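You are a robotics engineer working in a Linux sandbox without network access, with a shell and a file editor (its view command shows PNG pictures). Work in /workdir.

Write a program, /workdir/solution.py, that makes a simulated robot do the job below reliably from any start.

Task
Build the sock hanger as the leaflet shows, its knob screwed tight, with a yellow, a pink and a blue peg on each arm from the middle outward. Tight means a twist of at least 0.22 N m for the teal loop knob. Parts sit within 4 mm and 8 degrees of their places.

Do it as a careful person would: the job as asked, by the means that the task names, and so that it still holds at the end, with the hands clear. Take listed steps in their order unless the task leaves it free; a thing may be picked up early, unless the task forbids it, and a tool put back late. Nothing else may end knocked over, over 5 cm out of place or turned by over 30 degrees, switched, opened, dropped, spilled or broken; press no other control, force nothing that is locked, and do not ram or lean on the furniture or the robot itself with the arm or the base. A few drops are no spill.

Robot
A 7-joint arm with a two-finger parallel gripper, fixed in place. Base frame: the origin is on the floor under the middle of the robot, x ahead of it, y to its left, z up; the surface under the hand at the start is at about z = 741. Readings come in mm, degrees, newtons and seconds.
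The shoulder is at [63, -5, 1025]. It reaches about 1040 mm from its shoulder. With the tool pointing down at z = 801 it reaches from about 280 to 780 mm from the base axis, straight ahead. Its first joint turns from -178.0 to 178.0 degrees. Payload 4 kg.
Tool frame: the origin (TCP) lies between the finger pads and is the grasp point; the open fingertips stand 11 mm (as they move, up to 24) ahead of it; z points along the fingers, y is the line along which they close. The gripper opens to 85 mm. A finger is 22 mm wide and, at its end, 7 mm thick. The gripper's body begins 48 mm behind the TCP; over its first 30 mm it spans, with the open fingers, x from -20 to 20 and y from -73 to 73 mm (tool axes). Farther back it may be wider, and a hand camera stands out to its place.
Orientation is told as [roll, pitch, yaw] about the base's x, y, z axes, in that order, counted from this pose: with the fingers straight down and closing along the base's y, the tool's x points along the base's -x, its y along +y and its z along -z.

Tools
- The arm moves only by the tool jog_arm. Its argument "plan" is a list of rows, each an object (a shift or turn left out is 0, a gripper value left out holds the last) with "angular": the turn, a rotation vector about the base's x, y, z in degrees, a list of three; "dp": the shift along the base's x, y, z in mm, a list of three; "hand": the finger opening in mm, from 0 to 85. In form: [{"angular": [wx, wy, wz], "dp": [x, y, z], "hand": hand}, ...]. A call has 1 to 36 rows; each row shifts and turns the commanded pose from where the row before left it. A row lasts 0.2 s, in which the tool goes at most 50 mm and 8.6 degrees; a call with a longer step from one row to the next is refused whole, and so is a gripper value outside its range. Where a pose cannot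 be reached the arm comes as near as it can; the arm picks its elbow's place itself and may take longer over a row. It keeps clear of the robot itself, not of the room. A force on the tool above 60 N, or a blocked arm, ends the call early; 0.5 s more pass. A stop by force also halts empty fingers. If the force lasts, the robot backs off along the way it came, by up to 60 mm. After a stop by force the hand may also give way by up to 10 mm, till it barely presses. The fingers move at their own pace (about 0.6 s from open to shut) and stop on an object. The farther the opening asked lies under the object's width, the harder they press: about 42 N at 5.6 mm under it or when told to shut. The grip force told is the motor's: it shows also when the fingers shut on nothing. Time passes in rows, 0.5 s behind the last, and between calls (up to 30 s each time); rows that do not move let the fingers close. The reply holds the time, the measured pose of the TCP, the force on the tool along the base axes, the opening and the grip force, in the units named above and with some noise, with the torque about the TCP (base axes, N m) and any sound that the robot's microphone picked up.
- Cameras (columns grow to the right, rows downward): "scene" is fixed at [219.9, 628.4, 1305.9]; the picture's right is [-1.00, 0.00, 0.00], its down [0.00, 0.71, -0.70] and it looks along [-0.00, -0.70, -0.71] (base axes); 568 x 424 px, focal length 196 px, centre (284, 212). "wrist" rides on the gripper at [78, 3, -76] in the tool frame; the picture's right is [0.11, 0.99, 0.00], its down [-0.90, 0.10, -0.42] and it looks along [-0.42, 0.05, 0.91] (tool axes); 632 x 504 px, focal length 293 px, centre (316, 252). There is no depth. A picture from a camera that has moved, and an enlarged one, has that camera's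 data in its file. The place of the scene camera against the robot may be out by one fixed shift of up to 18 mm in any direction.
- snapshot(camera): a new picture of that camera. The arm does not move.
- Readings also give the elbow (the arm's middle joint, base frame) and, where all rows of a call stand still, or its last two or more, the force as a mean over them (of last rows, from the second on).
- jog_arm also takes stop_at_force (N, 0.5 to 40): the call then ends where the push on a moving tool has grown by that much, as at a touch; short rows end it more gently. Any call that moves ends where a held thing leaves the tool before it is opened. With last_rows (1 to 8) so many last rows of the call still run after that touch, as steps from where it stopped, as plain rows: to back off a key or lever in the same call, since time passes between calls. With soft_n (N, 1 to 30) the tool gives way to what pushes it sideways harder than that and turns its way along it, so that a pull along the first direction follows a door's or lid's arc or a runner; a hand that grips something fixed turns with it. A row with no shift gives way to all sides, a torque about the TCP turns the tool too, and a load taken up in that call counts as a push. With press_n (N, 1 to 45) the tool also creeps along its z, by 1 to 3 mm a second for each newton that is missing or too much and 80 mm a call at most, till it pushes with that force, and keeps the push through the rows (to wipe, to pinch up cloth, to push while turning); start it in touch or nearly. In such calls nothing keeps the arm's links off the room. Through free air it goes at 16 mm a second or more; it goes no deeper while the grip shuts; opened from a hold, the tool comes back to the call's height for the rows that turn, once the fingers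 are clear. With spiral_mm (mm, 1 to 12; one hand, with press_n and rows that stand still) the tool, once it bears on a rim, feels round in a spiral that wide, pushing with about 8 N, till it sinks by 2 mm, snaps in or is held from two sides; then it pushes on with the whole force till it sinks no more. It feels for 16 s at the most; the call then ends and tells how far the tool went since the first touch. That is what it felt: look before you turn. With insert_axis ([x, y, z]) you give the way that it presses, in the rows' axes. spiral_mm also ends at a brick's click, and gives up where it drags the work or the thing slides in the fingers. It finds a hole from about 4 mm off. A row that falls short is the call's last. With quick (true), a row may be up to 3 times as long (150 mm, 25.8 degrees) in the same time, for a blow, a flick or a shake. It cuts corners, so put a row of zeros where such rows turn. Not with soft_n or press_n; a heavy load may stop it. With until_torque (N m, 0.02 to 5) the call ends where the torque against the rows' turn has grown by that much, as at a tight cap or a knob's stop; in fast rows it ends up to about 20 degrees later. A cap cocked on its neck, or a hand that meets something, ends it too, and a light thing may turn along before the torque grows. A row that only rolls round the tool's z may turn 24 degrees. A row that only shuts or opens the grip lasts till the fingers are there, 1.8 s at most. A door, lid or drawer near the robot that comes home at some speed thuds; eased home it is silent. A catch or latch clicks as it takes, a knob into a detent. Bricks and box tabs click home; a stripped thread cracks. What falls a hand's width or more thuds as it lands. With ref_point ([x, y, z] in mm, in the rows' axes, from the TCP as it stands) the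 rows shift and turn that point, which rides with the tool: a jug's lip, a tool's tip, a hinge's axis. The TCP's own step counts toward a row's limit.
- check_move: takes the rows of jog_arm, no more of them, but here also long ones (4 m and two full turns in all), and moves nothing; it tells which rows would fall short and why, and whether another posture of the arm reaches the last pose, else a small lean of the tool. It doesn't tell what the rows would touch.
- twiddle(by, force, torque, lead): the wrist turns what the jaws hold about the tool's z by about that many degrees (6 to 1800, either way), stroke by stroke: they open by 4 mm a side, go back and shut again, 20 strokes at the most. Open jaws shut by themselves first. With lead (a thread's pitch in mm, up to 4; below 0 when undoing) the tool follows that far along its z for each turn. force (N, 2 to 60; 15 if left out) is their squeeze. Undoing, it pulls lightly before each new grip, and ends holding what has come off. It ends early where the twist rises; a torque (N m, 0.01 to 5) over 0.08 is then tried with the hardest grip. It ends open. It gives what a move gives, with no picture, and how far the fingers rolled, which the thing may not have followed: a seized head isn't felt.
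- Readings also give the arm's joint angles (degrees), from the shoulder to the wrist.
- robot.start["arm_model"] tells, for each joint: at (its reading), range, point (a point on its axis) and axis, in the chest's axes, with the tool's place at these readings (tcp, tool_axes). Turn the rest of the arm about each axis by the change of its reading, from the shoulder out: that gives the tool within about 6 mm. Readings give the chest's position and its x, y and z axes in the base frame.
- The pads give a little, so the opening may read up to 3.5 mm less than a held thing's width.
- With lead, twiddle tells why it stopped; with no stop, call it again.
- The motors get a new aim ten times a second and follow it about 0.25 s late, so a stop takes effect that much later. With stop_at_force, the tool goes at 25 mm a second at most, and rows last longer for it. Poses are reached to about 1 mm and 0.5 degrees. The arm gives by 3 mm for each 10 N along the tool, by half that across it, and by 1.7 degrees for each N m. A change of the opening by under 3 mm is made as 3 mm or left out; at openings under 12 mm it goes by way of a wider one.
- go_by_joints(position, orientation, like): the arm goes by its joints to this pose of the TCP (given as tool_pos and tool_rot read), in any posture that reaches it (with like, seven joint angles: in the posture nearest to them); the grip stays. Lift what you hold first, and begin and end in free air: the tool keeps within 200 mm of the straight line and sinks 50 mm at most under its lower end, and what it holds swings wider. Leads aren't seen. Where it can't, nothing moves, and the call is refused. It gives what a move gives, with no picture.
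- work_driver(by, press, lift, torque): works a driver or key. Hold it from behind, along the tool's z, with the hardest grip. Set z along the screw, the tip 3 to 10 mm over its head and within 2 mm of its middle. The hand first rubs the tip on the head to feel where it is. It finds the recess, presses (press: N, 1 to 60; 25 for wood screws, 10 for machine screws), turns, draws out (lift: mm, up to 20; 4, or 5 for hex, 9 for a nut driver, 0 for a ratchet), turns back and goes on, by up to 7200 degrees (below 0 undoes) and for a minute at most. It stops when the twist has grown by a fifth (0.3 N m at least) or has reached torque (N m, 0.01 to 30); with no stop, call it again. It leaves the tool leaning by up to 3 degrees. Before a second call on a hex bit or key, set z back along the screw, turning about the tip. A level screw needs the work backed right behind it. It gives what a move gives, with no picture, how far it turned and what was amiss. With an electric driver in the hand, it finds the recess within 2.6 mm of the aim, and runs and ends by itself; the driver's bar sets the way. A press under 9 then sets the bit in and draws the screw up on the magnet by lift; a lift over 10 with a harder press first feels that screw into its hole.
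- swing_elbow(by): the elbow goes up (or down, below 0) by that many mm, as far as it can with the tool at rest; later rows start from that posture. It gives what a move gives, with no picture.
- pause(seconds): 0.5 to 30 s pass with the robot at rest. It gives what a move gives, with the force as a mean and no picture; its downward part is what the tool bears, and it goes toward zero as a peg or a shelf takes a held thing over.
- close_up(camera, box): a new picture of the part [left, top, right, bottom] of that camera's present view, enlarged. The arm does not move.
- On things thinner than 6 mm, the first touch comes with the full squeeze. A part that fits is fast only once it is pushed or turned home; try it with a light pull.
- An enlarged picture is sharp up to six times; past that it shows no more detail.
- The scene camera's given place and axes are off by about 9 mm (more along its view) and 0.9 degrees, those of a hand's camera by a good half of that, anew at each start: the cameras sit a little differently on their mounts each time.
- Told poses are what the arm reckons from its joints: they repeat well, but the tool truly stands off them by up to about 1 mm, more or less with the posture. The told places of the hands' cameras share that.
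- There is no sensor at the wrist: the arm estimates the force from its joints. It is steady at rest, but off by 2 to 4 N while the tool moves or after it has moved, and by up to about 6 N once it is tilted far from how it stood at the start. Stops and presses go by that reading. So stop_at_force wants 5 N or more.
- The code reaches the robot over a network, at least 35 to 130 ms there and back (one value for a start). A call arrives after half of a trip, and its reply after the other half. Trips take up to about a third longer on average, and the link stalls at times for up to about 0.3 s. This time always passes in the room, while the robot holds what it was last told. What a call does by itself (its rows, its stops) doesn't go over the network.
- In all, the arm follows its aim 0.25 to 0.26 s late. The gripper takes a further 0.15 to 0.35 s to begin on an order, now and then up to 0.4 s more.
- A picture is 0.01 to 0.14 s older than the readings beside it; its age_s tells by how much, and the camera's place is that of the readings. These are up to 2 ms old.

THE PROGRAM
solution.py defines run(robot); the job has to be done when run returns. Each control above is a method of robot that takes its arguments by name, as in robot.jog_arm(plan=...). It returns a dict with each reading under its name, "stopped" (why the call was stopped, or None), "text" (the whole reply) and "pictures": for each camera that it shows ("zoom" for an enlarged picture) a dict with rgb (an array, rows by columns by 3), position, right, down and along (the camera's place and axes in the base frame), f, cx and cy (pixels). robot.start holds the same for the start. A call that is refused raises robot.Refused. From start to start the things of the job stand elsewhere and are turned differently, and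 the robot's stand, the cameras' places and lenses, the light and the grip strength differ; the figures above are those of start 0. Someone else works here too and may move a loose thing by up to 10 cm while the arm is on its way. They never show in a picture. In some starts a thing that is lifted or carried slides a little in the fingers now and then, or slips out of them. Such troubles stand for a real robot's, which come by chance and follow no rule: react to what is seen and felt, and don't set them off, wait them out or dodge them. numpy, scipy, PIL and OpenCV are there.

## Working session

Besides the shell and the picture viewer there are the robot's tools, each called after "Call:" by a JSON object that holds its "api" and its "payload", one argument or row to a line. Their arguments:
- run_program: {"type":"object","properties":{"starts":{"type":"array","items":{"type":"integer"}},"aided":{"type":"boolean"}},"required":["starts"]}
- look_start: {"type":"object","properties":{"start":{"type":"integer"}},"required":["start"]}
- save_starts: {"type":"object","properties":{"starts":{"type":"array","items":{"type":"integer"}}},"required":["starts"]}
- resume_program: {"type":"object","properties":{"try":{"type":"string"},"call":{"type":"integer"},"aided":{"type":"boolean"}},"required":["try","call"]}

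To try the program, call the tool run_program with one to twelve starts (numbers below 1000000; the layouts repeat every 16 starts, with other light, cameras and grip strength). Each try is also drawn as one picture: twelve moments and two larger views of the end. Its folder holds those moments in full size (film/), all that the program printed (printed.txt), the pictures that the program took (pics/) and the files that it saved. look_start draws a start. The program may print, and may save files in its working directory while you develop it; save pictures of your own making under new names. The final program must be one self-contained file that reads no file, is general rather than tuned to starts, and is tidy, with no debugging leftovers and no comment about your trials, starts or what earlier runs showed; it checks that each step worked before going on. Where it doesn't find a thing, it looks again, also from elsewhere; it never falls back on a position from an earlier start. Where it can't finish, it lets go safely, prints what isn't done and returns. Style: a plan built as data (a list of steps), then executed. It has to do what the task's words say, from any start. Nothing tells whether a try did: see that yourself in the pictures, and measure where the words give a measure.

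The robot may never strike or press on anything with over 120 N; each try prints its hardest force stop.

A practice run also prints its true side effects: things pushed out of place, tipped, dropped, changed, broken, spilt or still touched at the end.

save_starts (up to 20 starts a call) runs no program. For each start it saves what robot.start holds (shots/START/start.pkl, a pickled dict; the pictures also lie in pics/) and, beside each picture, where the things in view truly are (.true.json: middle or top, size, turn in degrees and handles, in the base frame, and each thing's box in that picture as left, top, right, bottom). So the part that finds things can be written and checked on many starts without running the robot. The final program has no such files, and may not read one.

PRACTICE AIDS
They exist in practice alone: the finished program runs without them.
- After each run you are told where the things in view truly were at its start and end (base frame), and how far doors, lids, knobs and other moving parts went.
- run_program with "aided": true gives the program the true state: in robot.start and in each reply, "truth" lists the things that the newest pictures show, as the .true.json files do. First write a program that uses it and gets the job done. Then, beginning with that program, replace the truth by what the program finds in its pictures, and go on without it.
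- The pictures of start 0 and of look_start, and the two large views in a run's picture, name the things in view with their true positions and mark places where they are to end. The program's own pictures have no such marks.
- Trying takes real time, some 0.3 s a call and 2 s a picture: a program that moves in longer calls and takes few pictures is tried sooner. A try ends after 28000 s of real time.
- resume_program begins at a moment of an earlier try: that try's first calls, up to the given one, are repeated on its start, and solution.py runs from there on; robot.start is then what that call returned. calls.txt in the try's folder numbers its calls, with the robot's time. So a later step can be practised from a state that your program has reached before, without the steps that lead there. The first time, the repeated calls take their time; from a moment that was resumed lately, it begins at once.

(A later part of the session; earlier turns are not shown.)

```bash
cd /workdir && cat src/40_arm.py src/50_pilot.py
```

```text
# ---------------------------------------------------------------- the arm

EMPTY = 4.0
GIVE = 0.3


def tool_frame(reading):
    return pose(Rotation.from_euler("xyz", reading["tool_rot"], degrees=True).as_matrix(), reading["tool_pos"]) @ DOWN


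def lean_and_spin(frame):
    """Splits a tool orientation into a spin about the vertical and a lean away from it."""
    lean = swing(-UP, frame[:3, 2])
    return turn_between(np.eye(4), lean), bearing((inverse(lean) @ frame @ DOWN)[:3, 0])


class Reach:
    """An elbow-up model of the arm, for judging poses before the robot is asked."""

    def __init__(self, start):
        model = start["arm_model"]
        base, shoulder, _, elbow, _, wrist, _ = np.array(model["point"])
        self.shoulder = np.array([base[0], base[1], shoulder[2]]) + start["chest position"]
        self.upper = np.linalg.norm(elbow - shoulder)
        self.fore = np.linalg.norm(wrist - elbow)
        self.hand = np.linalg.norm(model["tcp"] - wrist)

    def wrist(self, frames):
        return frames[..., :3, 3] - self.hand * frames[..., :3, 2] - self.shoulder

    def outward(self, point):
        return unit((point - self.shoulder) * (1, 1, 0))

    def joints(self, frames):
        """The seven joint angles for a frame or for each of a stack of frames."""
        wrist = self.wrist(frames)
        x, y, z = np.split(wrist, 3, axis=-1)
        bend = np.arccos(np.clip((x * x + y * y + z * z - self.upper ** 2 - self.fore ** 2) / (2 * self.upper * self.fore), -1, 1))
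        pitch = np.arctan2(np.hypot(x, y), z) + np.arctan2(self.upper * np.sin(bend), self.fore + self.upper * np.cos(bend))
        out = unit(wrist * (1, 1, 0))
        forearm = np.stack([out * np.cos(pitch) - UP * np.sin(pitch), np.cross(UP, out), out * np.sin(pitch) + UP * np.cos(pitch)], -2)
        rest = (forearm @ frames[..., :3, :3])[..., None, :, :]
        return np.degrees(np.concatenate([
            np.arctan2(y, x), pitch - bend, 0 * bend, bend, -np.arctan2(rest[..., 1, 2], rest[..., 0, 2]),
            np.arccos(np.clip(rest[..., 2, 2], -1, 1)), np.arctan2(rest[..., 2, 1], rest[..., 2, 0])], -1))

    def strain(self, frames):
        """Zero for a comfortable pose, growing toward the joints' ends, infinite beyond them."""
        bend, twist, flex, roll = np.moveaxis(self.joints(frames), -1, 0)[3:]
        shares = np.array([(36 - bend) / 20, (bend - 122) / 18, (abs(twist) - 70) / 50,
                           (35 - flex) / 20, (flex - 102) / 11, (abs(roll) - 140) / 32])
        return np.where(shares > 1, np.inf, np.maximum(shares, 0) ** 2).sum(0)

    def drawn_in(self, frame):
        """The frame, moved level toward the shoulder as far as the arm's length demands."""
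        wrist = self.wrist(frame)
        excess = np.hypot(*wrist[:2]) - np.sqrt((0.99 * (self.upper + self.fore)) ** 2 - wrist[2] ** 2)
        return shift(*(-max(excess, 0) * unit(wrist * (1, 1, 0)))) @ frame

    def winding(self, frame, joints):
        """The tool's spin, counted with the full turn that these joint angles stand for."""
        rough = bearing(self.wrist(frame)) + 0.7 * joints[4] + joints[6] - 180
        return rough + wrap(lean_and_spin(frame)[1] - rough)

    def line(self, start, goal, spin=None, step=40.0):
        """Frames, one a row, from start to goal; spin is the turn about the vertical on the way."""
        (lean, first), (last_lean, last) = lean_and_spin(start), lean_and_spin(goal)
        spin = wrap(last - first) if spin is None else spin
        rows = int(max(gap(start, goal)[0] / step, (abs(spin) + np.linalg.norm(last_lean - lean)) / 8)) + 1
        return [shift(*(start[:3, 3] + share * (goal - start)[:3, 3])) @ turn(*(lean + share * (last_lean - lean)))
                @ turn(z=first + share * spin) @ DOWN for share in np.arange(1, rows + 1) / rows]


class Arm:
    """The robot's controls in terms of frames, and its wrist camera."""

    def __init__(self, robot):
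        self.robot = robot
        self.reading = robot.start
        self.held = None
        self.reach = Reach(robot.start)
        self.lens = View(robot.snapshot(camera="wrist")["pictures"]["wrist"])
        self.mount = inverse(self.frame) @ self.lens.told
        self.fix = np.eye(4)
        self.balance = np.ones(3)

    @property
    def frame(self):
        return tool_frame(self.reading)

    @property
    def opening(self):
        return self.reading["opening"]

    @property
    def force(self):
        return np.array(self.reading.get("mean force", self.reading["ft_force"]))

    @property
    def wound_up(self):
        """Whether the elbow has drifted far to one side."""
        return abs(self.reading["joint angles"][2]) > 40

    def load(self, frame):
        """What the fingers hold, as a list, with the tool at that frame."""
        return [self.held.at(frame @ self.held.frame)] if self.held else []

    def do(self, control, **arguments):
        try:
            self.reading = getattr(self.robot, control)(**arguments)
        except self.robot.Refused as refusal:
            raise Trouble(f"{control} was refused: {refusal}") from None
        if self.held and self.opening < EMPTY:
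            lost, self.held = self.held, None
            raise Trouble(f"the {lost.kind} slipped out of the fingers")
        return self.reading

    def rows(self, frames):
        rows, here = [], self.frame
        for frame in frames:
            distance, degrees = gap(here, frame)
            parts = int(max(distance / 49, degrees / 8.5)) + 1
            rows += parts * [{"dp": ((frame - here)[:3, 3] / parts).tolist(),
                              "angular": (turn_between(here, frame) / parts).tolist()}]
            here = frame
        return rows

    def follow(self, frames, **options):
        """Goes through the frames and settles; gives the reason if the robot stopped short."""
        rows = self.rows(frames) + [{}, {}]
        for first in range(0, len(rows), 36):
            if self.do("jog_arm", plan=rows[first:first + 36], **options)["stopped"]:
                break
        return self.reading["stopped"]

    def slide(self, goal, step=40.0, **options):
        return self.follow(self.reach.line(self.frame, goal, step=step), **options)

    def creep(self, goal, force=7.0):
        """Moves slowly to the goal; tells whether it got there without meeting anything."""
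        way, free = unit((goal - self.frame)[:3, 3]), self.force
        for _ in range(2):
            if not self.slide(goal, 5, stop_at_force=force):
                return True
            note("  creep stop", gap(self.frame, goal), free, self.force, self.reading["ft_force"])  #D
            if (free - self.force) @ way > 0.7 * force:
                break
        return False

    def stir(self, radius):
        """Feels round in a level spiral, keeping the push that the hand has, and ends in its middle."""
        turns = np.linspace(0, 3, 31)[1:]
        self.follow([shift(*carry(turn(z=360 * done), (radius * min(1, done / 2), 0, 0))) @ self.frame for done in turns]
                    + [self.frame])

    def press(self, floor, free):
        """Pushes down, at most to the floor, till nothing yields any more; then takes the push off."""
        push = 0.0
        for _ in range(40):
            height = self.frame[2, 3]
            self.follow([shift(z=-1.2) @ self.frame])
            push, sunk = (self.force - free)[2], height - self.frame[2, 3]
            if push > 16 or (push > 8 and sunk < 0.6) or self.frame[2, 3] < floor:
                break
        note("  pressed", _, self.frame[2, 3] - floor, push)  #D
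        self.follow([shift(z=GIVE * push) @ self.frame])

    def spin_to(self, goal):
        """The turn about the vertical that leads to the goal within the wrist's range."""
        return self.reach.winding(goal, self.reach.joints(goal)) - self.reach.winding(self.frame, self.reading["joint angles"])

    def by_joints(self, goal):
        """Goes to the goal, if the robot finds a way, and ends with the elbow up."""
        orientation = Rotation.from_matrix((goal @ DOWN)[:3, :3]).as_euler("xyz", degrees=True)
        with contextlib.suppress(self.robot.Refused):
            self.reading = self.robot.go_by_joints(position=goal[:3, 3].tolist(), orientation=orientation.tolist(),
                                                   like=self.reach.joints(goal).tolist())
        note("  by joints", self.reading["joint angles"], self.reach.joints(goal), REC.log[-1][2].get("refused"))  #D

    def grip(self, opening):
        self.do("jog_arm", plan=[{"hand": float(np.clip(opening, 0, 85))}, {}, {}])

    def vantage(self, frame):
        """The camera of the whole picture with the tool at that frame."""
        view = copy.copy(self.lens)
        view.frame = frame @ self.mount @ self.fix
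        view.blockers = [Thing("fingers", finger_shape(round(self.opening)), frame)] + self.load(frame)
        return view

    def look(self, points=None, margin=8.0):
        """A picture, enlarged to the given points with a margin in mm round them."""
        whole = self.vantage(self.frame)
        middle, size = whole.size / 2, whole.size
        if points is not None:
            pixels = np.clip(whole.project(points), 0, whole.size)
            border = margin * whole.focus / max(carry(inverse(whole.frame), points)[:, 2].min(), 80)
            size = whole.size * np.clip(((np.ptp(pixels, axis=0) + 2 * border) / whole.size).max(), 1 / 6, 1)
            middle = np.clip((pixels.min(0) + pixels.max(0)) / 2, size / 2, whole.size - size / 2)
        corners = np.r_[middle - size / 2, middle + size / 2].round().astype(int).tolist()
        view = View(self.robot.close_up(camera="wrist", box=corners)["pictures"]["zoom"], self.fix, self.balance)
        view.tool = view.told @ inverse(self.mount)
        view.blockers = self.vantage(view.tool).blockers
        return view
# ---------------------------------------------------------------- getting about

CRUISE, HEADROOM = 255.0, 80.0


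class Pilot:
    """Takes the hand, and what it holds, through the scene without touching anything."""

    def __init__(self, arm, scene):
        self.arm, self.scene, self.reach = arm, scene, arm.reach

    def moving(self, frame):
        return [hand_at(frame, self.arm.opening)] + self.arm.load(frame)

    def room(self, frame):
        return min(self.scene.clearance(thing) for thing in self.moving(frame))

    def path(self, *corners, spin=None):
        legs = (self.reach.line(start, end, spin) for start, end in zip(corners, corners[1:]))
        return [corners[0]] + [self.reach.drawn_in(frame) for frame in itertools.chain(*legs)]

    def risk(self, frames):
        """Zero for a way that is easy on the joints and keeps well clear, infinite for one that may touch."""
        ends = [(frame[:3, 3], self.room(frame)) for frame in (frames[0], frames[-1])]
        squeeze = 0
        for frame in itertools.chain(*(self.reach.line(a, b, step=14) for a, b in zip(frames, frames[1:]))):
            room = self.room(frame)
            needed, wished = (min(most, *(there - 2 + slope * np.linalg.norm(frame[:3, 3] - end) for end, there in ends))
                              for most, slope in ((4, 0.01), (22, 0.2)))
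            if room < needed:
                return np.inf
            squeeze = max(squeeze, wished - room)
        return squeeze / 8 + 2 * any(self.reach.strain(frame) == np.inf for frame in frames[3:])

    def safest(self, paths):
        path = cheapest([(rank / 14, frames) for rank, frames in enumerate(paths)], self.risk)
        if not path:
            raise Trouble("there is no clear way for the hand")
        return path

    def climb(self, start):
        """The way from a frame up to where all that moves is higher than the hanger."""
        rise = self.scene.table + CRUISE - min(thing.bottom for thing in self.moving(start))
        if rise < 5:
            return [start]
        heading = bearing(-start[:3, 2])
        steps = [np.zeros(3), -50 * start[:3, 2]]
        steps += [carry(turn(z=heading + side), (length, 0, 5)) for length in (45, 90, 145)
                  for side in sorted(range(-135, 181, 45), key=abs)]
        return self.safest(self.path(start, shift(*step) @ start, shift(*step[:2], max(rise, step[2])) @ start)
                           for step in steps)

    def near(self, goal):
        distance, degrees = gap(self.arm.frame, goal)
        return distance < 15 and degrees < 4

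    def go(self, frames, strict=True):
        if len(frames) > 1:
            stopped = self.arm.follow(frames[1:])
            if stopped:
                raise Trouble(f"the arm was stopped: {stopped}")
            if strict and not self.near(frames[-1]):
                raise Trouble("the arm does not get where it is sent")

    def rise(self):
        self.go(self.climb(self.arm.frame))

    def hover(self, goal):
        """Goes to a safe height over the goal; by the joints, high up, if the straight way winds the arm up."""
        self.rise()
        start, end = self.arm.frame, self.climb(goal)[-1]
        spin, paths = self.arm.spin_to(end), []
        for extra in (0, 40, 80, 130, 180):
            up, over = (self.reach.drawn_in(shift(z=extra) @ frame) for frame in (start, end))
            paths.append(self.path(start, up)[:-1] + self.path(up, over, spin=spin) + self.path(over, end)[1:])
        self.go(self.safest(paths), strict=False)
        if self.arm.wound_up or not self.near(end):
            self.go(self.path(self.arm.frame, shift(z=HEADROOM) @ self.arm.frame), strict=False)
            self.arm.by_joints(self.reach.drawn_in(shift(z=HEADROOM) @ end))
            self.go(self.path(self.arm.frame, end))

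    def travel(self, goal):
        descent = self.climb(goal)[::-1]
        distance, degrees = gap(self.arm.frame, descent[0])
        if distance > 5 or degrees > 2:
            self.hover(goal)
        self.go(descent)

    def viewpoints(self, middle, distance, spins):
        """Tool frames whose camera has the point in the clear part of its picture."""
        sights = [unit(np.array([-0.17, aside, 1])) for aside in ((0, -0.5, 0.5) if self.arm.held else (0,))]
        for lean, side, spin, sight in itertools.product(range(-30, 61, 15), range(-40, 41, 20), spins, sights):
            frame = turn(z=bearing(self.reach.outward(middle))) @ turn(side, -lean) @ turn(z=spin) @ DOWN
            yield shift(*middle - carry(frame, distance * sight + self.arm.mount[:3, 3])) @ frame, carry(frame, sight)

    def look_at(self, points, distance, earlier=(), spins=range(60, 301, 30), but=()):
        """Takes a picture of the points, from another side than the earlier views."""
        middle, options = points.mean(0), []
        for frame, sight in self.viewpoints(middle, distance, spins):
            cost = 2 * self.reach.strain(frame) + (angle(sight, -UP) / 35) ** 2
            if cost < np.inf:
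                cost += gap(self.arm.frame, frame)[0] / 500 + abs(self.arm.spin_to(frame)) / 250
                cost += sum(4 * np.exp(-(angle(sight, middle - view.eye) / 24) ** 2) for view in earlier)
                options.append((cost, frame))

        def hidden(frame):
            if self.room(frame) < 20:
                return np.inf
            return 6 * np.mean(~self.arm.vantage(frame).shows(points, self.scene.things(*but)))

        frame = cheapest(options, hidden)
        if frame is None:
            raise Trouble("the camera cannot get a view")
        self.travel(frame)
        return self.arm.look(points)


def cheapest(options, *surcharges):
    """The option, of (cost, option) pairs, that costs about least with its slow-to-reckon surcharges."""
    to_beat, choice = np.inf, None
    for cost, option in sorted(options, key=lambda pair: pair[0]):
        for surcharge in surcharges:
            if cost < to_beat:
                cost += surcharge(option)
        if cost < to_beat:
            to_beat, choice = cost - 0.12, option
    return choice
```

```bash
cd /workdir && cat src/60_scout.py src/65_planner.py src/30_scene.py
```

```text
# ---------------------------------------------------------------- finding things

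KIT = {"arm": 4, "cover": 1, "knob": 1, **dict.fromkeys(PEGS, 4)}
SWEEPS = [(520, (70, 47, 24, 1)), (440, (-50, -25, 0, 25, 50, 75))]


class Scout:
    """Looks about and keeps the scene up to date."""

    def __init__(self, pilot):
        self.pilot, self.arm, self.scene = pilot, pilot.arm, pilot.scene
        self.overviews = []

    def survey(self):
        """Finds the stand, the leaflet, the rack and the tray, with the parts on them."""
        self.arm.grip(85)
        wanted = {"leaflet": self.find_leaflet, "rack": self.find_rack, "tray": self.find_tray}
        for radius, bearings in SWEEPS:
            for heading in bearings:
                self.pilot.travel(shift(*self.arm.reach.shoulder[:2], self.scene.table + 390) @ turn(z=heading)
                                  @ shift(radius) @ turn(y=-10) @ turn(z=-90) @ DOWN)
                self.overviews.append(self.arm.look())
            try:
                if not self.scene.hanger:
                    self.find_stand()
                for name, finder in wanted.items():
                    if name not in self.scene.fixtures:
                        self.scene.fixtures[name] = finder()
                return
            except Trouble as trouble:
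                print(f"Looking again, as {trouble}.")
        raise Trouble("the kit was not found")

    def find_stand(self):
        """Finds the stand and, on it, the camera's seat and colour cast and the kit's size."""
        arm, scene = self.arm, self.scene
        sightings = [(view, find_hub(view, (*view.eye[:2], ROUGH_TABLE + HUB_HEIGHT), 330)) for view in self.overviews]
        if not any(hub for _, hub in sightings):
            raise Trouble("the stand is not in sight")
        top, close = best(hub for _, hub in sightings if hub).frame[:3, 3], []
        for spin, distance in ((270, 210), (270, 270), (200, 210), (90, 210), (90, 270), (150, 240), (230, 240)):
            close.append(self.pilot.look_at(top + circle(55, 0), distance, close, [spin]))
            sightings = [pair for pair in sightings + [(close[-1], find_hub(close[-1], top, 70))] if pair[1]]
            if sum(view in close for view, _ in sightings) >= 5:
                fix, hub, scale, sway = calibrate(sightings)
                if sway < 1.5 and abs(scale - 1) < 0.1:
                    break
        else:
            raise Trouble("the views of the stand do not agree")
        scene.hanger = {"stand": Thing("stand", stand_shape(scale), hub),
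                        "foot": Thing("foot", foot_shape(scale), hub @ shift(z=-scale * HUB_HEIGHT))}
        scene.table, scene.scale, scene.kinds = hub[2, 3] - scale * HUB_HEIGHT, scale, kinds_of(scale)
        for view in close:
            view.correct(fix, 1)
        white = np.median(colours_at(carry(hub, scale * circle(HUB_RADIUS - 3, 0)), close), axis=0)
        arm.fix, arm.balance = fix, white.mean() / white
        for view in self.overviews:
            view.correct(fix, arm.balance)

    def find_leaflet(self):
        leaflet = find_leaflet(self.overviews, np.r_[self.scene.stand.middle[:2], self.scene.table])
        if leaflet.quality < 0.5:
            raise Trouble("the leaflet is not in sight")
        return leaflet

    def under(self, view):
        return np.r_[view.eye[:2], self.scene.table]

    def find_rack(self):
        def likeliest(racks, views):
            return max(racks, key=lambda rack: 8 * rack.quality + len(scene.pegs_on(rack, views)))

        scene = self.scene
        racks = [rack for view in self.overviews for rack in scene.mats("rack", [view], self.under(view), 420)]
        if racks:
            rack = likeliest(racks, self.overviews)
            views = self.two_views(rack.middle + 35 * UP, 160)
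            rack = likeliest([fit(rack.at(rack.frame @ shift(x)), views, ON_TABLE, 8) for x in range(-96, 97, 8)], views)
            pegs = scene.pegs_on(rack, views)
            note("rack", rack.frame, rack.quality, len(pegs))  #D
            if len(pegs) > 8:
                scene.loose += pegs
                return rack
        raise Trouble("the rack of pegs is not in sight")

    def find_tray(self):
        scene = self.scene
        arms = [fit(guess, [view]) for view in self.overviews
                for guess in scene.spots("arm", [view], self.under(view), 380)[:12]]
        if not arms or best(arms).quality < 0.4:
            raise Trouble("the arms are not in sight")
        middle = np.median([arm.middle for arm in arms if arm.quality > 0.75 * best(arms).quality], axis=0)
        middle += 35 * self.arm.reach.outward(middle)
        views = self.two_views(middle, 220)
        for name in ("arm", "cover", "knob"):
            self.take_stock(name, views, middle, 260)
        trays = scene.mats("tray", views, middle, 260)
        if not trays or best(trays).quality < 0.5:
            raise Trouble("the tray is not in sight")
        return best(trays)

    def two_views(self, middle, radius):
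        views = []
        for _ in range(2):
            views.append(self.pilot.look_at(middle + circle(radius, 0, 16), 170 + 0.85 * radius, views,
                                            but=self.scene.loose))
        return views

    def missing(self, name):
        return KIT[name] - sum(thing.kind == name for thing in self.scene.things() + self.arm.load(self.arm.frame))

    def take_stock(self, name, views, middle, half):
        """Notes the parts of a kind that the views show, with a closer look at doubtful ones."""
        scene = self.scene
        for part in scene.find(name, views, middle, half):
            if not self.missing(name):
                break
            if part.quality < 0.8:
                closer = self.two_views(part.middle, part.radius + 15)
                part = best([part] + scene.find(name, closer, part.middle, part.radius + 40))
            note("stock", name, part.frame, part.quality)  #D
            if part.quality > 0.6:
                scene.loose.append(part.at(scene.rested(part)))

    def restock(self, near):
        """Looks round a point, then elsewhere, till every part of the kit is accounted for."""
        scene = self.scene
        tray, rack = (scene.fixtures[name].middle for name in ("tray", "rack"))
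        low = [np.r_[place[:2], scene.table + 20] for place in (near, scene.stand.middle, tray, rack, *near + circle(210, 0, 6))]
        for middle in low[:4] + [scene.stand.middle + 45 * UP, rack + 77 * UP] + low[4:]:
            try:
                views = self.two_views(middle, 170)
            except Trouble:
                continue
            for part in list(scene.loose):
                core, others = carry(part.frame, part.shape.core), scene.things(part)
                if not hangs(part) and all(view.shows(core, others).mean() > 0.5 for view in views):
                    seen = scene.refit(part, views, (6, 6, 6, 6, 6, 6))
                    part.frame = scene.rested(seen)
                    if seen.quality < 0.6:
                        scene.loose.remove(part)
            for peg in scene.pegs_on(scene.fixtures["rack"], views):
                known = any(np.linalg.norm(peg.middle - part.middle) < 15 for part in scene.loose)
                if self.missing(peg.kind) and not known and scene.refit(peg, views, HANGING).quality > 0.55:
                    scene.loose.append(peg)
            for name in filter(self.missing, KIT):
                self.take_stock(name, views, middle, 200)
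            if not any(map(self.missing, KIT)):
                return

    def check_hanger(self, glance=False):
        """Makes sure of where the hanger stands; tells whether it has been moved.

        A glance is skipped where the camera has no good view of it.
        """
        scene, before = self.scene, self.scene.stand.frame
        points = np.vstack([carry(thing.frame, thing.shape.case.points) for thing in scene.hanger.values()])
        if glance and self.arm.vantage(self.arm.frame).shows(scene.hanger["foot"].points).mean() < 0.6:
            return False
        seen = scene.fit_hanger(before, [self.arm.look(points)])
        note("  hanger", inverse(before) @ seen.frame, seen.quality)  #D
        if seen.quality > 0.6 and glance:
            return False
        for _ in range(2):
            if seen.quality < 0.6:
                seen = scene.find_hanger(self.two_views(before[:3, 3], 260))
                note("  hanger sought", inverse(before) @ seen.frame, seen.quality)  #D
        if seen.quality < 0.5:
            raise Trouble("the stand is not in sight")
        scene.move_hanger(seen.frame)
        return max(gap(before, seen.frame)) > 3
# ---------------------------------------------------------------- choosing grips

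BACK = 55.0


@dataclass(eq=False)
class Goal:
    """The frame in which a part is to be let go, and the one in which it will come to rest."""
    frame: np.ndarray
    settled: np.ndarray = None
    cost: float = 0.0


@dataclass(eq=False)
class Move:
    part: Thing
    grip: Grip
    goal: Goal = None
    cost: float = 0.0


class Planner:
    """Chooses grips that are in reach and clear of the surroundings at both ends of a move."""

    def __init__(self, reach, scene):
        self.reach, self.scene = reach, scene

    def lift_of(self, part):
        return self.scene.scale * SHANK_LENGTH + 8 if hangs(part) else 44

    def free_way(self, tool, opening, *but):
        return all(self.scene.clearance(hand_at(tool @ shift(z=-back), opening), *but) > 0.7 for back in (0, 25, BACK))

    def play(self, part, grip):
        """The widest gap beside each finger with which the hand gets to that grip, or 0."""
        scene, tool = self.scene, part.frame @ grip.frame
        lifts = [shift(z=share * self.lift_of(part)) for share in (0, 0.5, 1)]
        if (any(scene.clearance(hand_at(lift @ tool, grip.width), part) < 0.7 for lift in lifts)
                or any(scene.clearance(part.at(lift @ part.frame), part, *scene.fixtures.values()) < -1.5 for lift in lifts[1:])
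                or part.clearance(hand_at(tool, grip.width + 14)) < 1):
            return 0
        return next((play for play in (10, 7, 5, 3.5, 2.5) if self.free_way(tool, grip.width + 3 * play, part)), 0)

    def drop(self, move):
        """How far over its goal the part must be let go for the fingers to stay clear."""
        def free(drop):
            return self.free_way(shift(z=drop) @ move.goal.frame @ move.grip.frame, move.grip.width + 12, move.part)

        return next(filter(free, (1, 2.5, 5, 8, 11))) if free(11) else np.inf

    def effort(self, tools):
        """The strain on the arm at each of a stack of frames; infinite where the wrist would meet the table."""
        strain = np.maximum(self.reach.strain(tools), self.reach.strain(shift(z=60) @ tools))
        body = np.vstack([solid.points for solid in hand_shape(0).extras])
        lowest = tools[:, 2, 3] + (tools[:, 2, :3] @ body.T).min(1)
        return np.where((tools[:, 2, 2] < 0.1) & (lowest > self.scene.table), strain, np.inf)

    def takings(self, part, grips):
        """Costs and grips with which the hand reaches the part from above."""
        tools = part.frame @ np.array([grip.frame for grip in grips])
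        return [(grip.cost + effort, grip) for grip, tool, effort in zip(grips, tools, self.effort(tools))
                if tool[2, 2] < -0.4 and effort < np.inf]

    def can_take(self, part):
        kind = self.scene.kinds[part.kind]
        return any(self.play(part, grip) for _, grip in self.takings(part, kind.grips + kind.holds))

    def puttings(self, part, grip, goals, cost=0.0):
        """Costs and moves that bring the part, so gripped, to goals within reach."""
        costs = cost + self.effort(np.reshape([goal.frame for goal in goals], (-1, 4, 4)) @ grip.frame)
        moves = (Move(part, grip, goal, goal.cost + cost) for goal, cost in zip(goals, costs) if cost < np.inf)
        return [(move.cost, move) for move in moves]

    def choose(self, parts, goals, holds=(), onward=lambda goal: 0):
        """The easiest move of one of the parts to one of the goals, counting what comes after it, or None."""
        @functools.cache
        def squeeze(part, grip):
            play = self.play(part, grip)
            return (10 - play) / 6 if play else np.inf

        options = [option for part in parts for cost, grip in self.takings(part, [*self.scene.kinds[part.kind].grips, *holds])
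                   for option in self.puttings(part, grip, goals, cost)]
        return cheapest(options, lambda move: squeeze(move.part, move.grip), lambda move: onward(move.goal),
                        lambda move: self.drop(move) / 10)

    def redirect(self, move, goals):
        """The move with the same grip to the easiest of the goals, or None."""
        return cheapest(self.puttings(move.part, move.grip, goals), lambda other: self.drop(other) / 10)

    def flat_spots(self):
        """Points on the tray's floor, and the handiest ones on the table between the fixtures."""
        scene, spots = self.scene, []
        feet = np.vstack([carry(thing.frame, thing.shape.wire) for thing in (*scene.fixtures.values(), scene.hanger["foot"])])
        feet = feet[feet[:, 2] < scene.table + 15, :2]
        edges = ConvexHull(feet).equations
        grid = np.array(list(itertools.product(*map(np.arange, feet.min(0), feet.max(0), (20, 20)))))
        taken = np.vstack([carry(thing.frame, thing.shape.wire)[::3, :2] for thing in scene.things()])
        room = np.minimum(cdist(grid, taken).min(1), 30 - (grid @ edges[:, :2].T + edges[:, 2]).max(1))
        stretch = np.abs(np.linalg.norm(grid - self.reach.shoulder[:2], axis=1) - 550)
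        for number in np.argsort(stretch / 4 - room):
            if room[number] > 55 and all(np.linalg.norm(grid[number] - spot[:2]) > 70 for spot in spots):
                spots.append(np.r_[grid[number], scene.table])
        bays = ((WALL_NEAR + WALL_FAR) / 2, (WALL_FAR + MAT_LENGTH / 2) / 2)
        return spots[:5] + list(carry(scene.fixtures["tray"].frame, [(x, y, 0) for x in bays for y in (-60, 0, 60)]))

    def resting_places(self, part):
        """Goals on the tray and on the table where the part has room to lie."""
        def laid(lie, bridging):
            shape = Shape("teal", part.shape.solids[:1]) if bridging else part.shape
            return shift(*-carry(lie, shape.middle)[:2], 0.5 - carry(lie, shape.points)[:, 2].min()) @ lie

        def fits(frame):
            return tray.clearance(part.at(frame)) > 0.3 and scene.clearance(part.at(shift(z=8) @ frame), part, tray) > 8

        scene, kind, tray, goals = self.scene, self.scene.kinds[part.kind], self.scene.fixtures["tray"], []
        flats = [shift(*spot) @ turn(z=bearing(tray.frame[:3, 0]) + yaw) for spot in self.flat_spots() for yaw in range(0, 360, 30)]
        bridges = [tray.frame @ shift(*scene.scale * np.array([(WALL_NEAR + WALL_FAR) / 2, y, WALL_HEIGHT]))
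                   @ turn(z=way + skew) @ shift(-7) for y in (-60, -20, 20, 60) for way in (0, 180) for skew in (0, -20, 20)]
        for lie in kind.lies:
            spin = min((turn(z=spin) for spin in kind.spins), key=lambda spin: round(angle((lie.released @ spin)[2, :3], part.frame[2, :3]) / 9))
            released, settled = (laid(way @ spin, lie.bridging) for way in (lie.released, lie.settled))
            goals += [Goal(base @ released, base @ settled, lie.cost) for base in (bridges if lie.bridging else flats)
                      if fits(base @ released) and (not lie.bridging or fits(base @ settled))]
        return goals

    def vacant_hooks(self, part):
        scene, rack = self.scene, self.scene.fixtures["rack"]
        return [Goal(hook @ turn(z=spin), hook) for hook in scene.hooks(rack) for spin in (0, 180)
                if part.kind in PEGS and scene.clearance(part.at(hook), part, rack) > 3]

    def without(self, *parts):
        """A planner for the scene as it will be once these loose parts are gone."""
        scene = copy.copy(self.scene)
        scene.loose, scene.hanger = [part for part in scene.loose if part not in parts], dict(scene.hanger)
        return Planner(self.reach, scene)

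    def stopover(self, part, goals, later=None):
        """The first move of the shortest chain that brings the part to one of the goals, or None.

        The moves after the first are made in the scene of the planner later.
        """
        @functools.cache
        def onward(stop, stops_left):
            if stops_left:
                better = [other for other in stops if other.cost < max(stop.cost, 4)]
                move = later.choose([part.at(stop.settled)], better, holds, lambda other: onward(other, stops_left - 1))
            else:
                move = later.choose([part.at(stop.settled)], goals)
            return np.inf if move is None else 0 if stops_left else move.cost / 2

        later, holds = (later or self).without(part), self.scene.kinds[part.kind].holds
        stops = self.vacant_hooks(part) + self.resting_places(part)
        moves = (self.choose([part], stops, holds, functools.partial(onward, stops_left=count)) for count in range(3))
        return next(filter(None, moves), None)
# ---------------------------------------------------------------- what is where

ON_TABLE = (8, 8, 1, 0.2, 0.2, 4)
HANGING = (4, 4, 0.02, 0.02, 0.02, 10)
STANDING = (5, 5, 0.02, 0.01, 0.01, 3)


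def hangs(part):
    return part.kind in PEGS and part.frame[2, 2] > 0.9


class Scene:
    """The table's height, the fixtures, the loose parts and the hanger as far as it is built."""

    def __init__(self):
        self.table = ROUGH_TABLE
        self.scale = 1.0
        self.kinds = {}
        self.fixtures = {}
        self.loose = []
        self.hanger = {}

    @property
    def stand(self):
        return self.hanger["stand"]

    def things(self, *but):
        return [thing for thing in (*self.fixtures.values(), *self.loose, *self.hanger.values()) if thing not in but]

    def clearance(self, moving, *but):
        return min([moving.bottom - self.table, ROOMY] + [thing.clearance(moving) for thing in self.things(*but)])

    def refit(self, thing, views, slack, reach=4.0, offset=(0, 0, 0)):
        """The thing as the views show it, with a quality that also counts its colour."""
        others = self.things(thing)
        seen = fit(thing.at(shift(*offset) @ thing.frame), views, slack, reach, others)
        return seen.at(seen.frame, seen.quality * min(1, 1.15 * fill(seen, views, others)))

    def locate(self, thing, views, slack, offsets):
        """Refits the thing, and if that leaves doubt, also from the offsets."""
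        seen = self.refit(thing, views, slack)
        if seen.quality < 0.8 and len(offsets):
            other = best(self.refit(thing, views, slack, offset=offset) for offset in offsets)
            return other if other.quality > seen.quality + 0.08 else seen
        return seen

    def righted(self, part, views, *but):
        """The part, or the arm rolled over if the views show its tenon's edges on the other side."""
        def shown(arm):
            bar, tenon = arm.shape.solids
            tenon = Thing("tenon", Shape("any", [tenon], extras=[bar]), arm.frame)
            return sum(np.sum(find_edges(tenon, view, 0.8, self.things(*but)).weights - 0.65) for view in views)

        if part.kind != "arm":
            return part
        note("  righted", shown(part) - shown(part.at(part.frame @ self.kinds["arm"].twins[0])))  #D
        return max(part, part.at(part.frame @ self.kinds["arm"].twins[0], part.quality), key=shown)

    def rested(self, part):
        """The part's frame, raised by the little that would leave it sunk into the table or the tray."""
        supports = [self.fixtures["tray"].clearance(part)] if "tray" in self.fixtures else []
        sunk = -min(0, part.bottom - self.table, *supports)
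        return shift(z=sunk if sunk < 4 else 0) @ part.frame

    def hanger_at(self, frame):
        return [thing.at(frame @ inverse(self.stand.frame) @ thing.frame) for thing in self.hanger.values()]

    def fit_hanger(self, frame, views):
        stand, *riders = self.hanger_at(frame)
        return fit(stand, views, STANDING, 5, self.things(*self.hanger.values()), riders=riders)

    def move_hanger(self, frame):
        for thing, moved in zip(self.hanger.values(), self.hanger_at(frame)):
            thing.frame = moved.frame

    def find_hanger(self, views):
        """The stand, wherever near its last place the views show it with what it carries."""
        stand, frames = self.stand, []
        bars = [Solid(carry(inverse(stand.frame) @ thing.frame, thing.shape.solids[0].points))
                for thing in self.hanger.values() if thing.kind == "arm"]
        rests = [stand.frame @ turn(z=yaw) for yaw in range(0, 360, 4)]
        for view in views:
            chart = Chart(view, stand.frame[:3, 3], 320, 2.5)
            frames += spot_hub(chart, stand.shape, stand.frame[2, 3], 2)
            if bars:
                frames += [frame for _, frame in chart.spot(Shape("teal", bars), rests, likeness(chart.rgb, "teal"), 3)]
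        found = best(self.fit_hanger(frame, views) for frame in frames + [stand.frame])
        twins = [self.fit_hanger(found.frame @ turn(z=yaw), views) for yaw in (0, 90, 180, 270)]
        return max(twins, key=lambda twin: twin.quality - gap(twin.frame, stand.frame)[1] / 1500)

    def spots(self, name, views, middle, half):
        """Guesses at things of a kind on the table, the rack or the hanger near a point, the likeliest first."""
        kind, spots = self.kinds[name], []
        floors = self.table + self.scale * np.array([0, RAIL_HEIGHT + MAT_HEIGHT, HUB_HEIGHT + BAR_HEIGHT])
        floor = floors[np.argmin(np.abs(floors + 20 - middle[2]))]
        for view in views:
            chart = Chart(view, (*middle[:2], floor + 20), half, half / 120, self.things())
            like = likeness(chart.rgb, kind.shape.colour, rare=True)
            for (lie, height), first in itertools.product(kind.rests, (0, 180)):
                rests = [shift(z=floor + height) @ turn(z=yaw) @ lie @ shift(*-kind.shape.middle)
                         for yaw in range(first, first + 180, kind.yaw_step)]
                spots += chart.spot(kind.shape, rests, like, 5)
        return [Thing(name, kind.shape, frame, score) for score, frame in sorted(spots, key=lambda spot: -spot[0])]

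    def find(self, name, views, middle, half, slack=(6, 6, 10, 8, 8, 8)):
        """The things of a kind, not known so far, that the views show near a point; the surest first."""
        def settled(guess):
            thing = self.refit(self.refit(guess, views, slack, 5), views, slack, 3)
            return thing.at(thing.frame, thing.quality * (0.8 if thing.bottom < self.table - 5 else 1))

        def covers(front, thing):
            core = carry(thing.frame, thing.shape.core)
            return np.mean([front.hides(view.eye, core, 2, beyond=9) for view in views]) > 0.45

        tried, found = [], []
        for guess in self.spots(name, views, middle, half):
            if sum(covers(thing, guess) * (1 + 4 * (thing.quality > 0.75)) for thing in tried) < 8:
                tried.append(settled(guess))
        for thing in sorted(tried, key=lambda thing: -thing.quality):
            if thing.quality > 0.3 and not any(covers(better, thing) for better in found):
                twins = [settled(thing.at(thing.frame @ twin)) for twin in self.kinds[name].twins]
                found.append(self.righted(best([thing] + twins), views))
        return sorted(found, key=lambda thing: -thing.quality)

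    def mats(self, name, views, middle, half):
        return [fit(guess, views, ON_TABLE, 8, self.things()) for guess in self.spots(name, views, middle, half)]

    def hooks(self, rack):
        """The frames in which pegs hang in the rack."""
        return [rack.frame @ shift(*self.scale * np.array([rail * RAIL_PITCH, place * PEG_PITCH, RAIL_HEIGHT])) @ turn(z=90)
                for rail in (-1, 0, 1) for place in (-1.5, -0.5, 0.5, 1.5)]

    def pegs_on(self, rack, views):
        """The pegs that the views show hanging in the rack."""
        pegs, others = [], self.things(*self.loose) + [rack]
        for frame in self.hooks(rack):
            colours = colours_at(carry(frame, rectangle(3, 12, HEAD_HEIGHT - 2)), views, others)
            for name in PEGS:
                shape = self.kinds[name].shape
                if len(colours) and likeness(colours[None], shape.colour).mean() > 0.45:
                    pegs.append(Thing(name, shape, frame))
        return pegs
```

```bash
cd /workdir && cat dev/calls.py dev/pics.py; ls runs/020_start6; awk -F'[][]' '$2>=440' runs/020_start6/out.txt | cut -c1-200
```

```text
import sys,pickle,numpy as np
np.set_printoptions(linewidth=220,suppress=True,precision=1)
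L=pickle.load(open('/workdir/runs/%s/log.pkl'%sys.argv[1],'rb'))
names=sys.argv[4:]
for i in range(int(sys.argv[2]),min(len(L),int(sys.argv[3])+1)):
    n,kw,r=L[i]
    if 'tool_pos' in r and n!='close_up':
        dp=sum((np.array(x.get('dp',(0,0,0)),float) for x in kw.get('plan',[])),np.zeros(3))
        print(i,n[:4],len(kw.get('plan',[])),dp,{k:v for k,v in kw.items() if k in('stop_at_force',)} or '','->',r['tool_pos'],r['tool_rot'],'F',r.get('mean force',r['ft_force']),'T',r['wrist_torque'],'o',r['opening'],'j',np.round(r['joint angles']).astype(int),r['stopped'] or '',r.get('sound') or '')
    else:
        print(i,n,r.get('refused',''),[(t['name'][:12],t['centre'],t.get('yaw'),t.get('tilt')) for t in r.get('truth') or () if any(x in t['name'] for x in names)])
from dv import *
L=Log('/workdir/runs/'+sys.argv[1]); ims=[]
for a in sys.argv[4:]:
    i=min(L.pics,key=lambda k:abs(k-int(a))); im=cv2.imread(L.files[i]); cv2.putText(im,str(i),(5,25),0,.8,(0,255,255),2); ims.append(im)
mont(ims,int(sys.argv[2]),'/tmp/m.png',int(sys.argv[3]))
calls.txt
film
film.png
log.pkl
out.txt
pics
printed.txt
solution.py
state125.pkl
state152.pkl
state179.pkl
state206.pkl
state239.pkl
state267.pkl
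state298.pkl
state326.pkl
state377.pkl
state411.pkl
state443.pkl
state478.pkl
state77.pkl
state97.pkl
[440]   held [ 0.1  0.5  0.5 -0.4  0.1  0.1] 0.88 11.20 
[440]   down 1 [-0.   0.8  1.5 -0.4  0.2  0.5] [1.42 0.47 4.62]
[443]   sighting yellow peg on arm 2 [   0.1   -1.4    2.1   -0.5    0.7 -179.3] 0.99
[443] SAVED yellow peg
[443] take yellow peg [ 434.6 -160.9  795.7    0.     0.2  -65.2] grip [   0.     0.    26.5 -180.     0.   -90. ] 11.40 0.00 10
[448]   by joints [-22.7, 13.5, 1.4, 83.2, -0.6, 83.8, -131.3] [ -23.42   13.22    0.     83.54   -0.15   83.36 -131.77] None
[450]   hanger [ 0.8  0.9 -0.  -0.  -0.   0.2] 1.00
[452]   seen [ 0.   0.3  0.  -0.  -0.   0.2] 1.00
[457]   shut 11.20 [-0.4  0.3  0.1  0.2 -0.1 -0.2] [-0.02 -2.39  1.23]
[461]   hanger [-0.   0.1  0.  -0.  -0.  -0.1] 0.96
[463]   held [-0.4 -0.2  0.4 -0.4 -0.1  0.1] 0.90 11.20 
[463]   host [ 0.1 -0.1 -0.1 -0.4 -0.1 -0.2] 0.99
[465]   held [-0.1 -0.4  0.4  0.4 -0.2 -0. ] 0.93 11.20 
[465]   host [ 0.1  0.2 -0.1 -0.3 -0.   0. ] 1.00
[468]   entered 3.50 [ 0.27 -0.11 -4.01] [-1.34 -2.42 -0.49]
[469]   entered 6 [ 0.67 -0.31 -6.41] [ 0.06 -1.8  -0.68]
[473]   pressed 2 3.26 8.16
[475]   held [ 0.   0.1 -0.1  0.6  0.2  0. ] 0.90 11.20 
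[475]   down 1 [-0.2 -1.   0.8  0.4  0.5 -0.1] [ 1.64 -0.58  3.77]
[478]   sighting yellow peg on arm 4 [  -0.5    1.     1.     0.3    0.8 -179.9] 0.89
[478] SAVED yellow peg
[478] take yellow peg [467.8 -40.3 796.    0.    0.2 -65.2] grip [  5.1   0.   28.6 180.   24.    0. ] 23.80 1.28 10
[482]   hanger [ 0.6  1.2  0.  -0.   0.   0.1] 0.93
[484]   seen [-0.3 -0.  -0.  -0.   0.   0.2] 0.97
[489]   shut 23.70 [-0.2 -0.9  0.3 -0.1 -0.   0.2] [-0.1  -2.56  1.61]
[493]   hanger [ 0.1  0.4 -0.   0.   0.   0.1] 0.98
[495]   held [-0.5  0.3  0.  -0.8 -0.6  0.4] 0.58 23.70 
[495]   host [ 0.   0.3  0.1 -0.   0.   0.1] 0.93
[497]   held [ 0.1  0.   0.  -0.2 -0.1  0.2] 0.58 23.70 
[497]   host [ 0.2  0.1  0.1 -0.   0.  -0. ] 0.92
[500]   entered 3.50 [-0.34  0.3  -3.65] [-0.84 -2.16  1.74]
[501]   entered 6 [-0.14  0.2  -5.85] [-0.31 -1.86  1.93]
[505]   pressed 2 2.42 9.76
[507]   held [-0. -0.  0. -0.  0.  0.] 0.00 23.70 
[507]   down 1 [-0.1  0.4  0.2 -0.1  0.2  0.2] [-0.28  1.39  2.29]
[509]   held [-0.2  0.1 -0.1 -0.3 -0.1  0.2] 0.58 23.70 
[509]   host [-0.1  0.   0.1 -0.   0.  -0.1] 0.94
[511]   held [-0.1  0.2 -0.  -0.6 -0.1  0.5] 0.58 23.70 
[511]   host [-0.2 -0.1  0.1 -0.   0.  -0. ] 0.95
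[514]   entered 3.50 [-0.25  0.29 -3.53] [-0.99 -0.72  0.98]
[515]   entered 6 [-0.25  0.49 -5.83] [-1.04 -2.54  0.69]
[519]   pressed 2 2.44 10.42
[521]   held [ 0.  0.  0.  0.  0. -0.] 0.00 23.70 
[521]   down 1 [-0.3  0.4  0.3  0.1  0.1  0.4] [-0.86 -1.5   2.29]
[523]   held [ 0.1 -0.2  0.   0.3  0.1  0.1] 0.67 23.70 
[523]   host [-0.  -0.1  0.  -0.  -0.  -0. ] 0.93
[525]   held [ 0.3 -0.   0.1 -0.1  0.2  0.3] 0.62 23.70 
[525]   host [ 0.1  0.1  0.1 -0.   0.  -0. ] 0.94
[528]   entered 3.50 [ 0.7   0.33 -3.71] [-1.17 -2.33  0.89]
[529]   entered 6 [-0.1   0.33 -6.11] [-1.35 -2.31  0.59]
[534]   pressed 3 2.56 8.79
[536]   held [  12.9   -0.5   13.  -176.3  -87.2  173.1] 0.36 23.70 
[536]   down 1 [-0.   0.6  0.2  0.1  0.3 -0. ] [-0.9  -0.1   4.19]
[537] Trying again to hang a yellow peg in each inner slot, as the yellow peg does not go in.
[537] Trying again to hang a yellow peg in each inner slot, as the yellow peg cannot be set down with this grip.
[537] Trying again to hang a yellow peg in each inner slot, as the yellow peg cannot be set down with this grip.
[537] Trying again to hang a yellow peg in each inner slot, as the yellow peg cannot be set down with this grip.
[537] Trying again to hang a yellow peg in each inner slot, as the yellow peg cannot be set down with this grip.
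[537] Stopped, as the yellow peg cannot be set down with this grip. Not done: hang a yellow peg in each inner slot; hang a pink peg in each middle slot; hang a blue peg in each outer slot; check the w
[537] The hand is not clear, as the yellow peg cannot be set down with this grip.
```

```bash
cd /workdir && python3 dev/pics.py 020_start6 2 600 495 497 507 521; awk -F'[][]' '$2>=640' runs/020_start4/out.txt | cut -c1-130 | head -90
```

```text
[646]   pressed 6 2.01 8.41
[648]   held [-0.1  0.  -0.  -0.  -0.3  0. ] 0.94 11.50 
[648]   down 1 [ 0.1 -0.4 -0.4 -0.3 -0.   0.2] [-0.32 -0.36  5.92]
[651]   sighting blue peg on arm 2 [-0.5  0.6  0.2 -0.3 -0.   0.5] 0.90
[651] SAVED blue peg
[651] take blue peg [607.6 -88.2 816.9   0.2   0.   83.8] grip [   0.     0.    26.5 -180.     0.   -90. ] 11.61 0.00 10
[656]   seen [ 0.2  0.1 -0.   0.  -0.  -2.5] 0.97
[661]   shut 11.50 [ 0.3  0.2 -0.3  0.1 -0.  -0.1] [1.09 1.74 1.25]
[665]   hanger [-2.   0.2  0.   0.   0.  -0.1] 0.76
[667]   held [ 0.5 -0.8 -0.3  1.  -0.  -0. ] 0.97 11.50 
[667]   host [-0.6 -0.7  0.   0.   0.   0.5] 0.41
[669]   held [ 0.   0.1 -0.3 -0.9  0.  -0. ] 0.83 11.50 
[669]   host [-0.7 -0.6 -0.   0.  -0.   0.5] 0.44
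[672]   entered 3.50 [-0.34  0.25 -3.34] [0.76 0.95 1.15]
[673]   entered 6 [-0.34  0.15 -5.54] [-0.51  0.65  0.05]
[680]   pressed 5 0.74 8.28
[682]   held [ 0.3  1.1 -0.  16.9  0.3  0.1] 0.62 11.50 
[682]   down 1 [ 0.5  1.8 -1.6 17.4  0.5  0.1] [-0.73 -4.02  5.7 ]
[684]   held [-0.2  2.5  0.7 20.  -0.2  0.1] 0.87 11.50 blind
[684]   host [-0.8 -0.8  0.   0.   0.   0.6] 0.32
[686]   held [-0.   0.   0.1 -0.  -0.   0. ] 0.75 11.50 blind
[686]   host [ 0.   0.2 -0.  -0.  -0.   0.6] 0.42
[689]   stir 3.50 [-4.7  -1.23  2.31] [ 2.44 -0.26 -0.15]
[690]   stir 3.50 [-5.4  -2.03  1.81] [ 1.33 -1.48  0.93]
[691]   entered 3.50 [-5.   -1.83  1.81] [ 3.01 -1.05  1.2 ]
[693]   held [-0.1 -0.1  0.3 -0.  -0.1  0.1] 0.73 11.50 blind
[693]   host [-0.2  0.3 -0.  -0.  -0.   0.6] 0.72
[695]   held [-0.  -0.   0.2 -0.  -0.   0. ] 0.77 11.50 blind
[695]   host [ 0. -0. -0. -0. -0.  0.] 0.73
[698]   stir 3.50 [-8.04 -0.94  4.44] [ 2.8  -0.51  1.73]
[699]   stir 3.50 [-8.44 -1.44  4.24] [ 2.49 -1.16  0.56]
[700]   entered 3.50 [-8.04 -0.84  4.34] [ 2.17 -2.28  0.23]
[701] Trying again to hang a blue peg in each outer slot, as the blue peg does not go in.
[701] set down [575.5 502.7 771.9  82.    0.  -95.3]
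[702] Trying again to hang a blue peg in each outer slot, as the arm does not get where it is sent.
[702] set down [575.5 502.7 771.9  82.    0.  -95.3]
[703] Trying again to hang a blue peg in each outer slot, as the arm does not get where it is sent.
[703] set down [575.5 502.7 771.9  82.    0.  -95.3]
[704] Trying again to hang a blue peg in each outer slot, as the arm does not get where it is sent.
[704] set down [575.5 502.7 771.9  82.    0.  -95.3]
[708]   held [ 0.3  0.2 -0.8  0.   0.2 -0.1] 0.88 11.50 blind
[709]   creep stop (np.float64(25.206744380713452), np.float64(0.259309943521126)) [-1.36  1.79  2.56] [-1.6  1.3  1.6] [-1.6, 1.3
[710]   creep stop (np.float64(25.50431727999971), np.float64(0.27242609113495964)) [-1.36  1.79  2.56] [-0.3 -0.4  2.8] [-0.3, -0
[715]   hanger [ 2.4 -2.1  0.   0.  -0.   0.1] 0.81
[722] stock blue peg [556.4 504.7 772.2  82.8  -0.8 -95.1] 1.00
[722] SAVED blue peg
[722] take blue peg [612.9 -39.8 816.9   0.2   0.   83.8] grip [   0.     0.    26.5 -180.     0.   -90. ] 11.61 0.00 10
[726]   hanger [-3.6  3.  -0.   0.  -0.   0.8] 1.00
[728]   seen [ 0.  -0.2 -0.  -0.   0.   0.3] 1.00
[733]   shut 11.50 [ 0.6 -0.1 -0.3  0.  -0.4 -0.2] [ 1.86 -0.9   0.49]
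[737]   hanger [-2.4  2.7 -0.  -0.  -0.  -0.2] 0.78
[739]   hanger [-0.4  0.1 -0.  -0.  -0.  -0. ] 0.79
[741]   held [ 0.5 -0.8 -0.3  1.1 -0.  -0. ] 0.88 11.50 
[741]   host [-0.7 -0.1  0.1  0.   0.   0. ] 0.38
[743]   held [-0.   0.2 -0.2 -0.1 -0.   0. ] 0.91 11.50 
[743]   host [-0.6 -0.4  0.  -0.   0.   0. ] 0.44
[746]   entered 3.50 [ 0.56  0.17 -3.04] [0.21 0.5  1.23]
[747]   entered 6 [ 0.36 -0.03 -5.64] [ 0.53 -0.22  1.56]
[755]   pressed 6 0.84 8.10
[757]   held [ 0.   3.1  0.8 32.9  0.1  0. ] 0.77 11.50 
[757]   down 1 [-0.2  4.3 -0.9 33.5  0.2 -0.3] [-0.9  -1.39  5.37]
[759]   held [-0.1  0.1 -0.4  0.  -0.1  0.1] 1.00 11.50 blind
[759]   host [-0.3 -0.3 -0.   0.2 -0.   0.1] 0.32
[761]   held [-0. -0.  0. -0. -0.  0.] 0.84 11.50 blind
[761]   host [ 0.3  1.2  0.  -0.  -0.   0.1] 0.41
[764]   stir 3.50 [-3.89  0.66  0.49] [ 1.91 -1.84  0.88]
[765]   stir 3.50 [-4.29  0.46  0.39] [2.94 0.4  2.56]
[766]   entered 3.50 [-3.79  0.36  0.59] [ 1.29 -1.33  1.73]
[768]   held [-0. -0.  0. -0.  0.  0.] 0.87 11.50 blind
[768]   host [ 0.   0.8  0.  -0.  -0.   0.1] 0.55
[770]   held [-0.   0.  -0.  -0.   0.1 -0. ] 0.85 11.50 blind
[770]   host [ 0.   0.8  0.  -0.  -0.   0.1] 0.55
[773]   stir 3.50 [-6.3   0.54  3.12] [ 1.73 -1.63  1.24]
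[774]   stir 3.50 [-5.4   0.24  2.82] [ 1.86 -0.34  0.93]
[775]   entered 3.50 [-5.7   1.04  3.02] [ 2.39 -1.72  1.21]
[776] Trying again to hang a blue peg in each outer slot, as the blue peg does not go in.
[776] Stopped, as the blue peg cannot be set down with this grip. Not done: hang a blue peg in each outer slot; check the whole ha
[776] The hand is not clear, as the blue peg cannot be set down with this grip.
```

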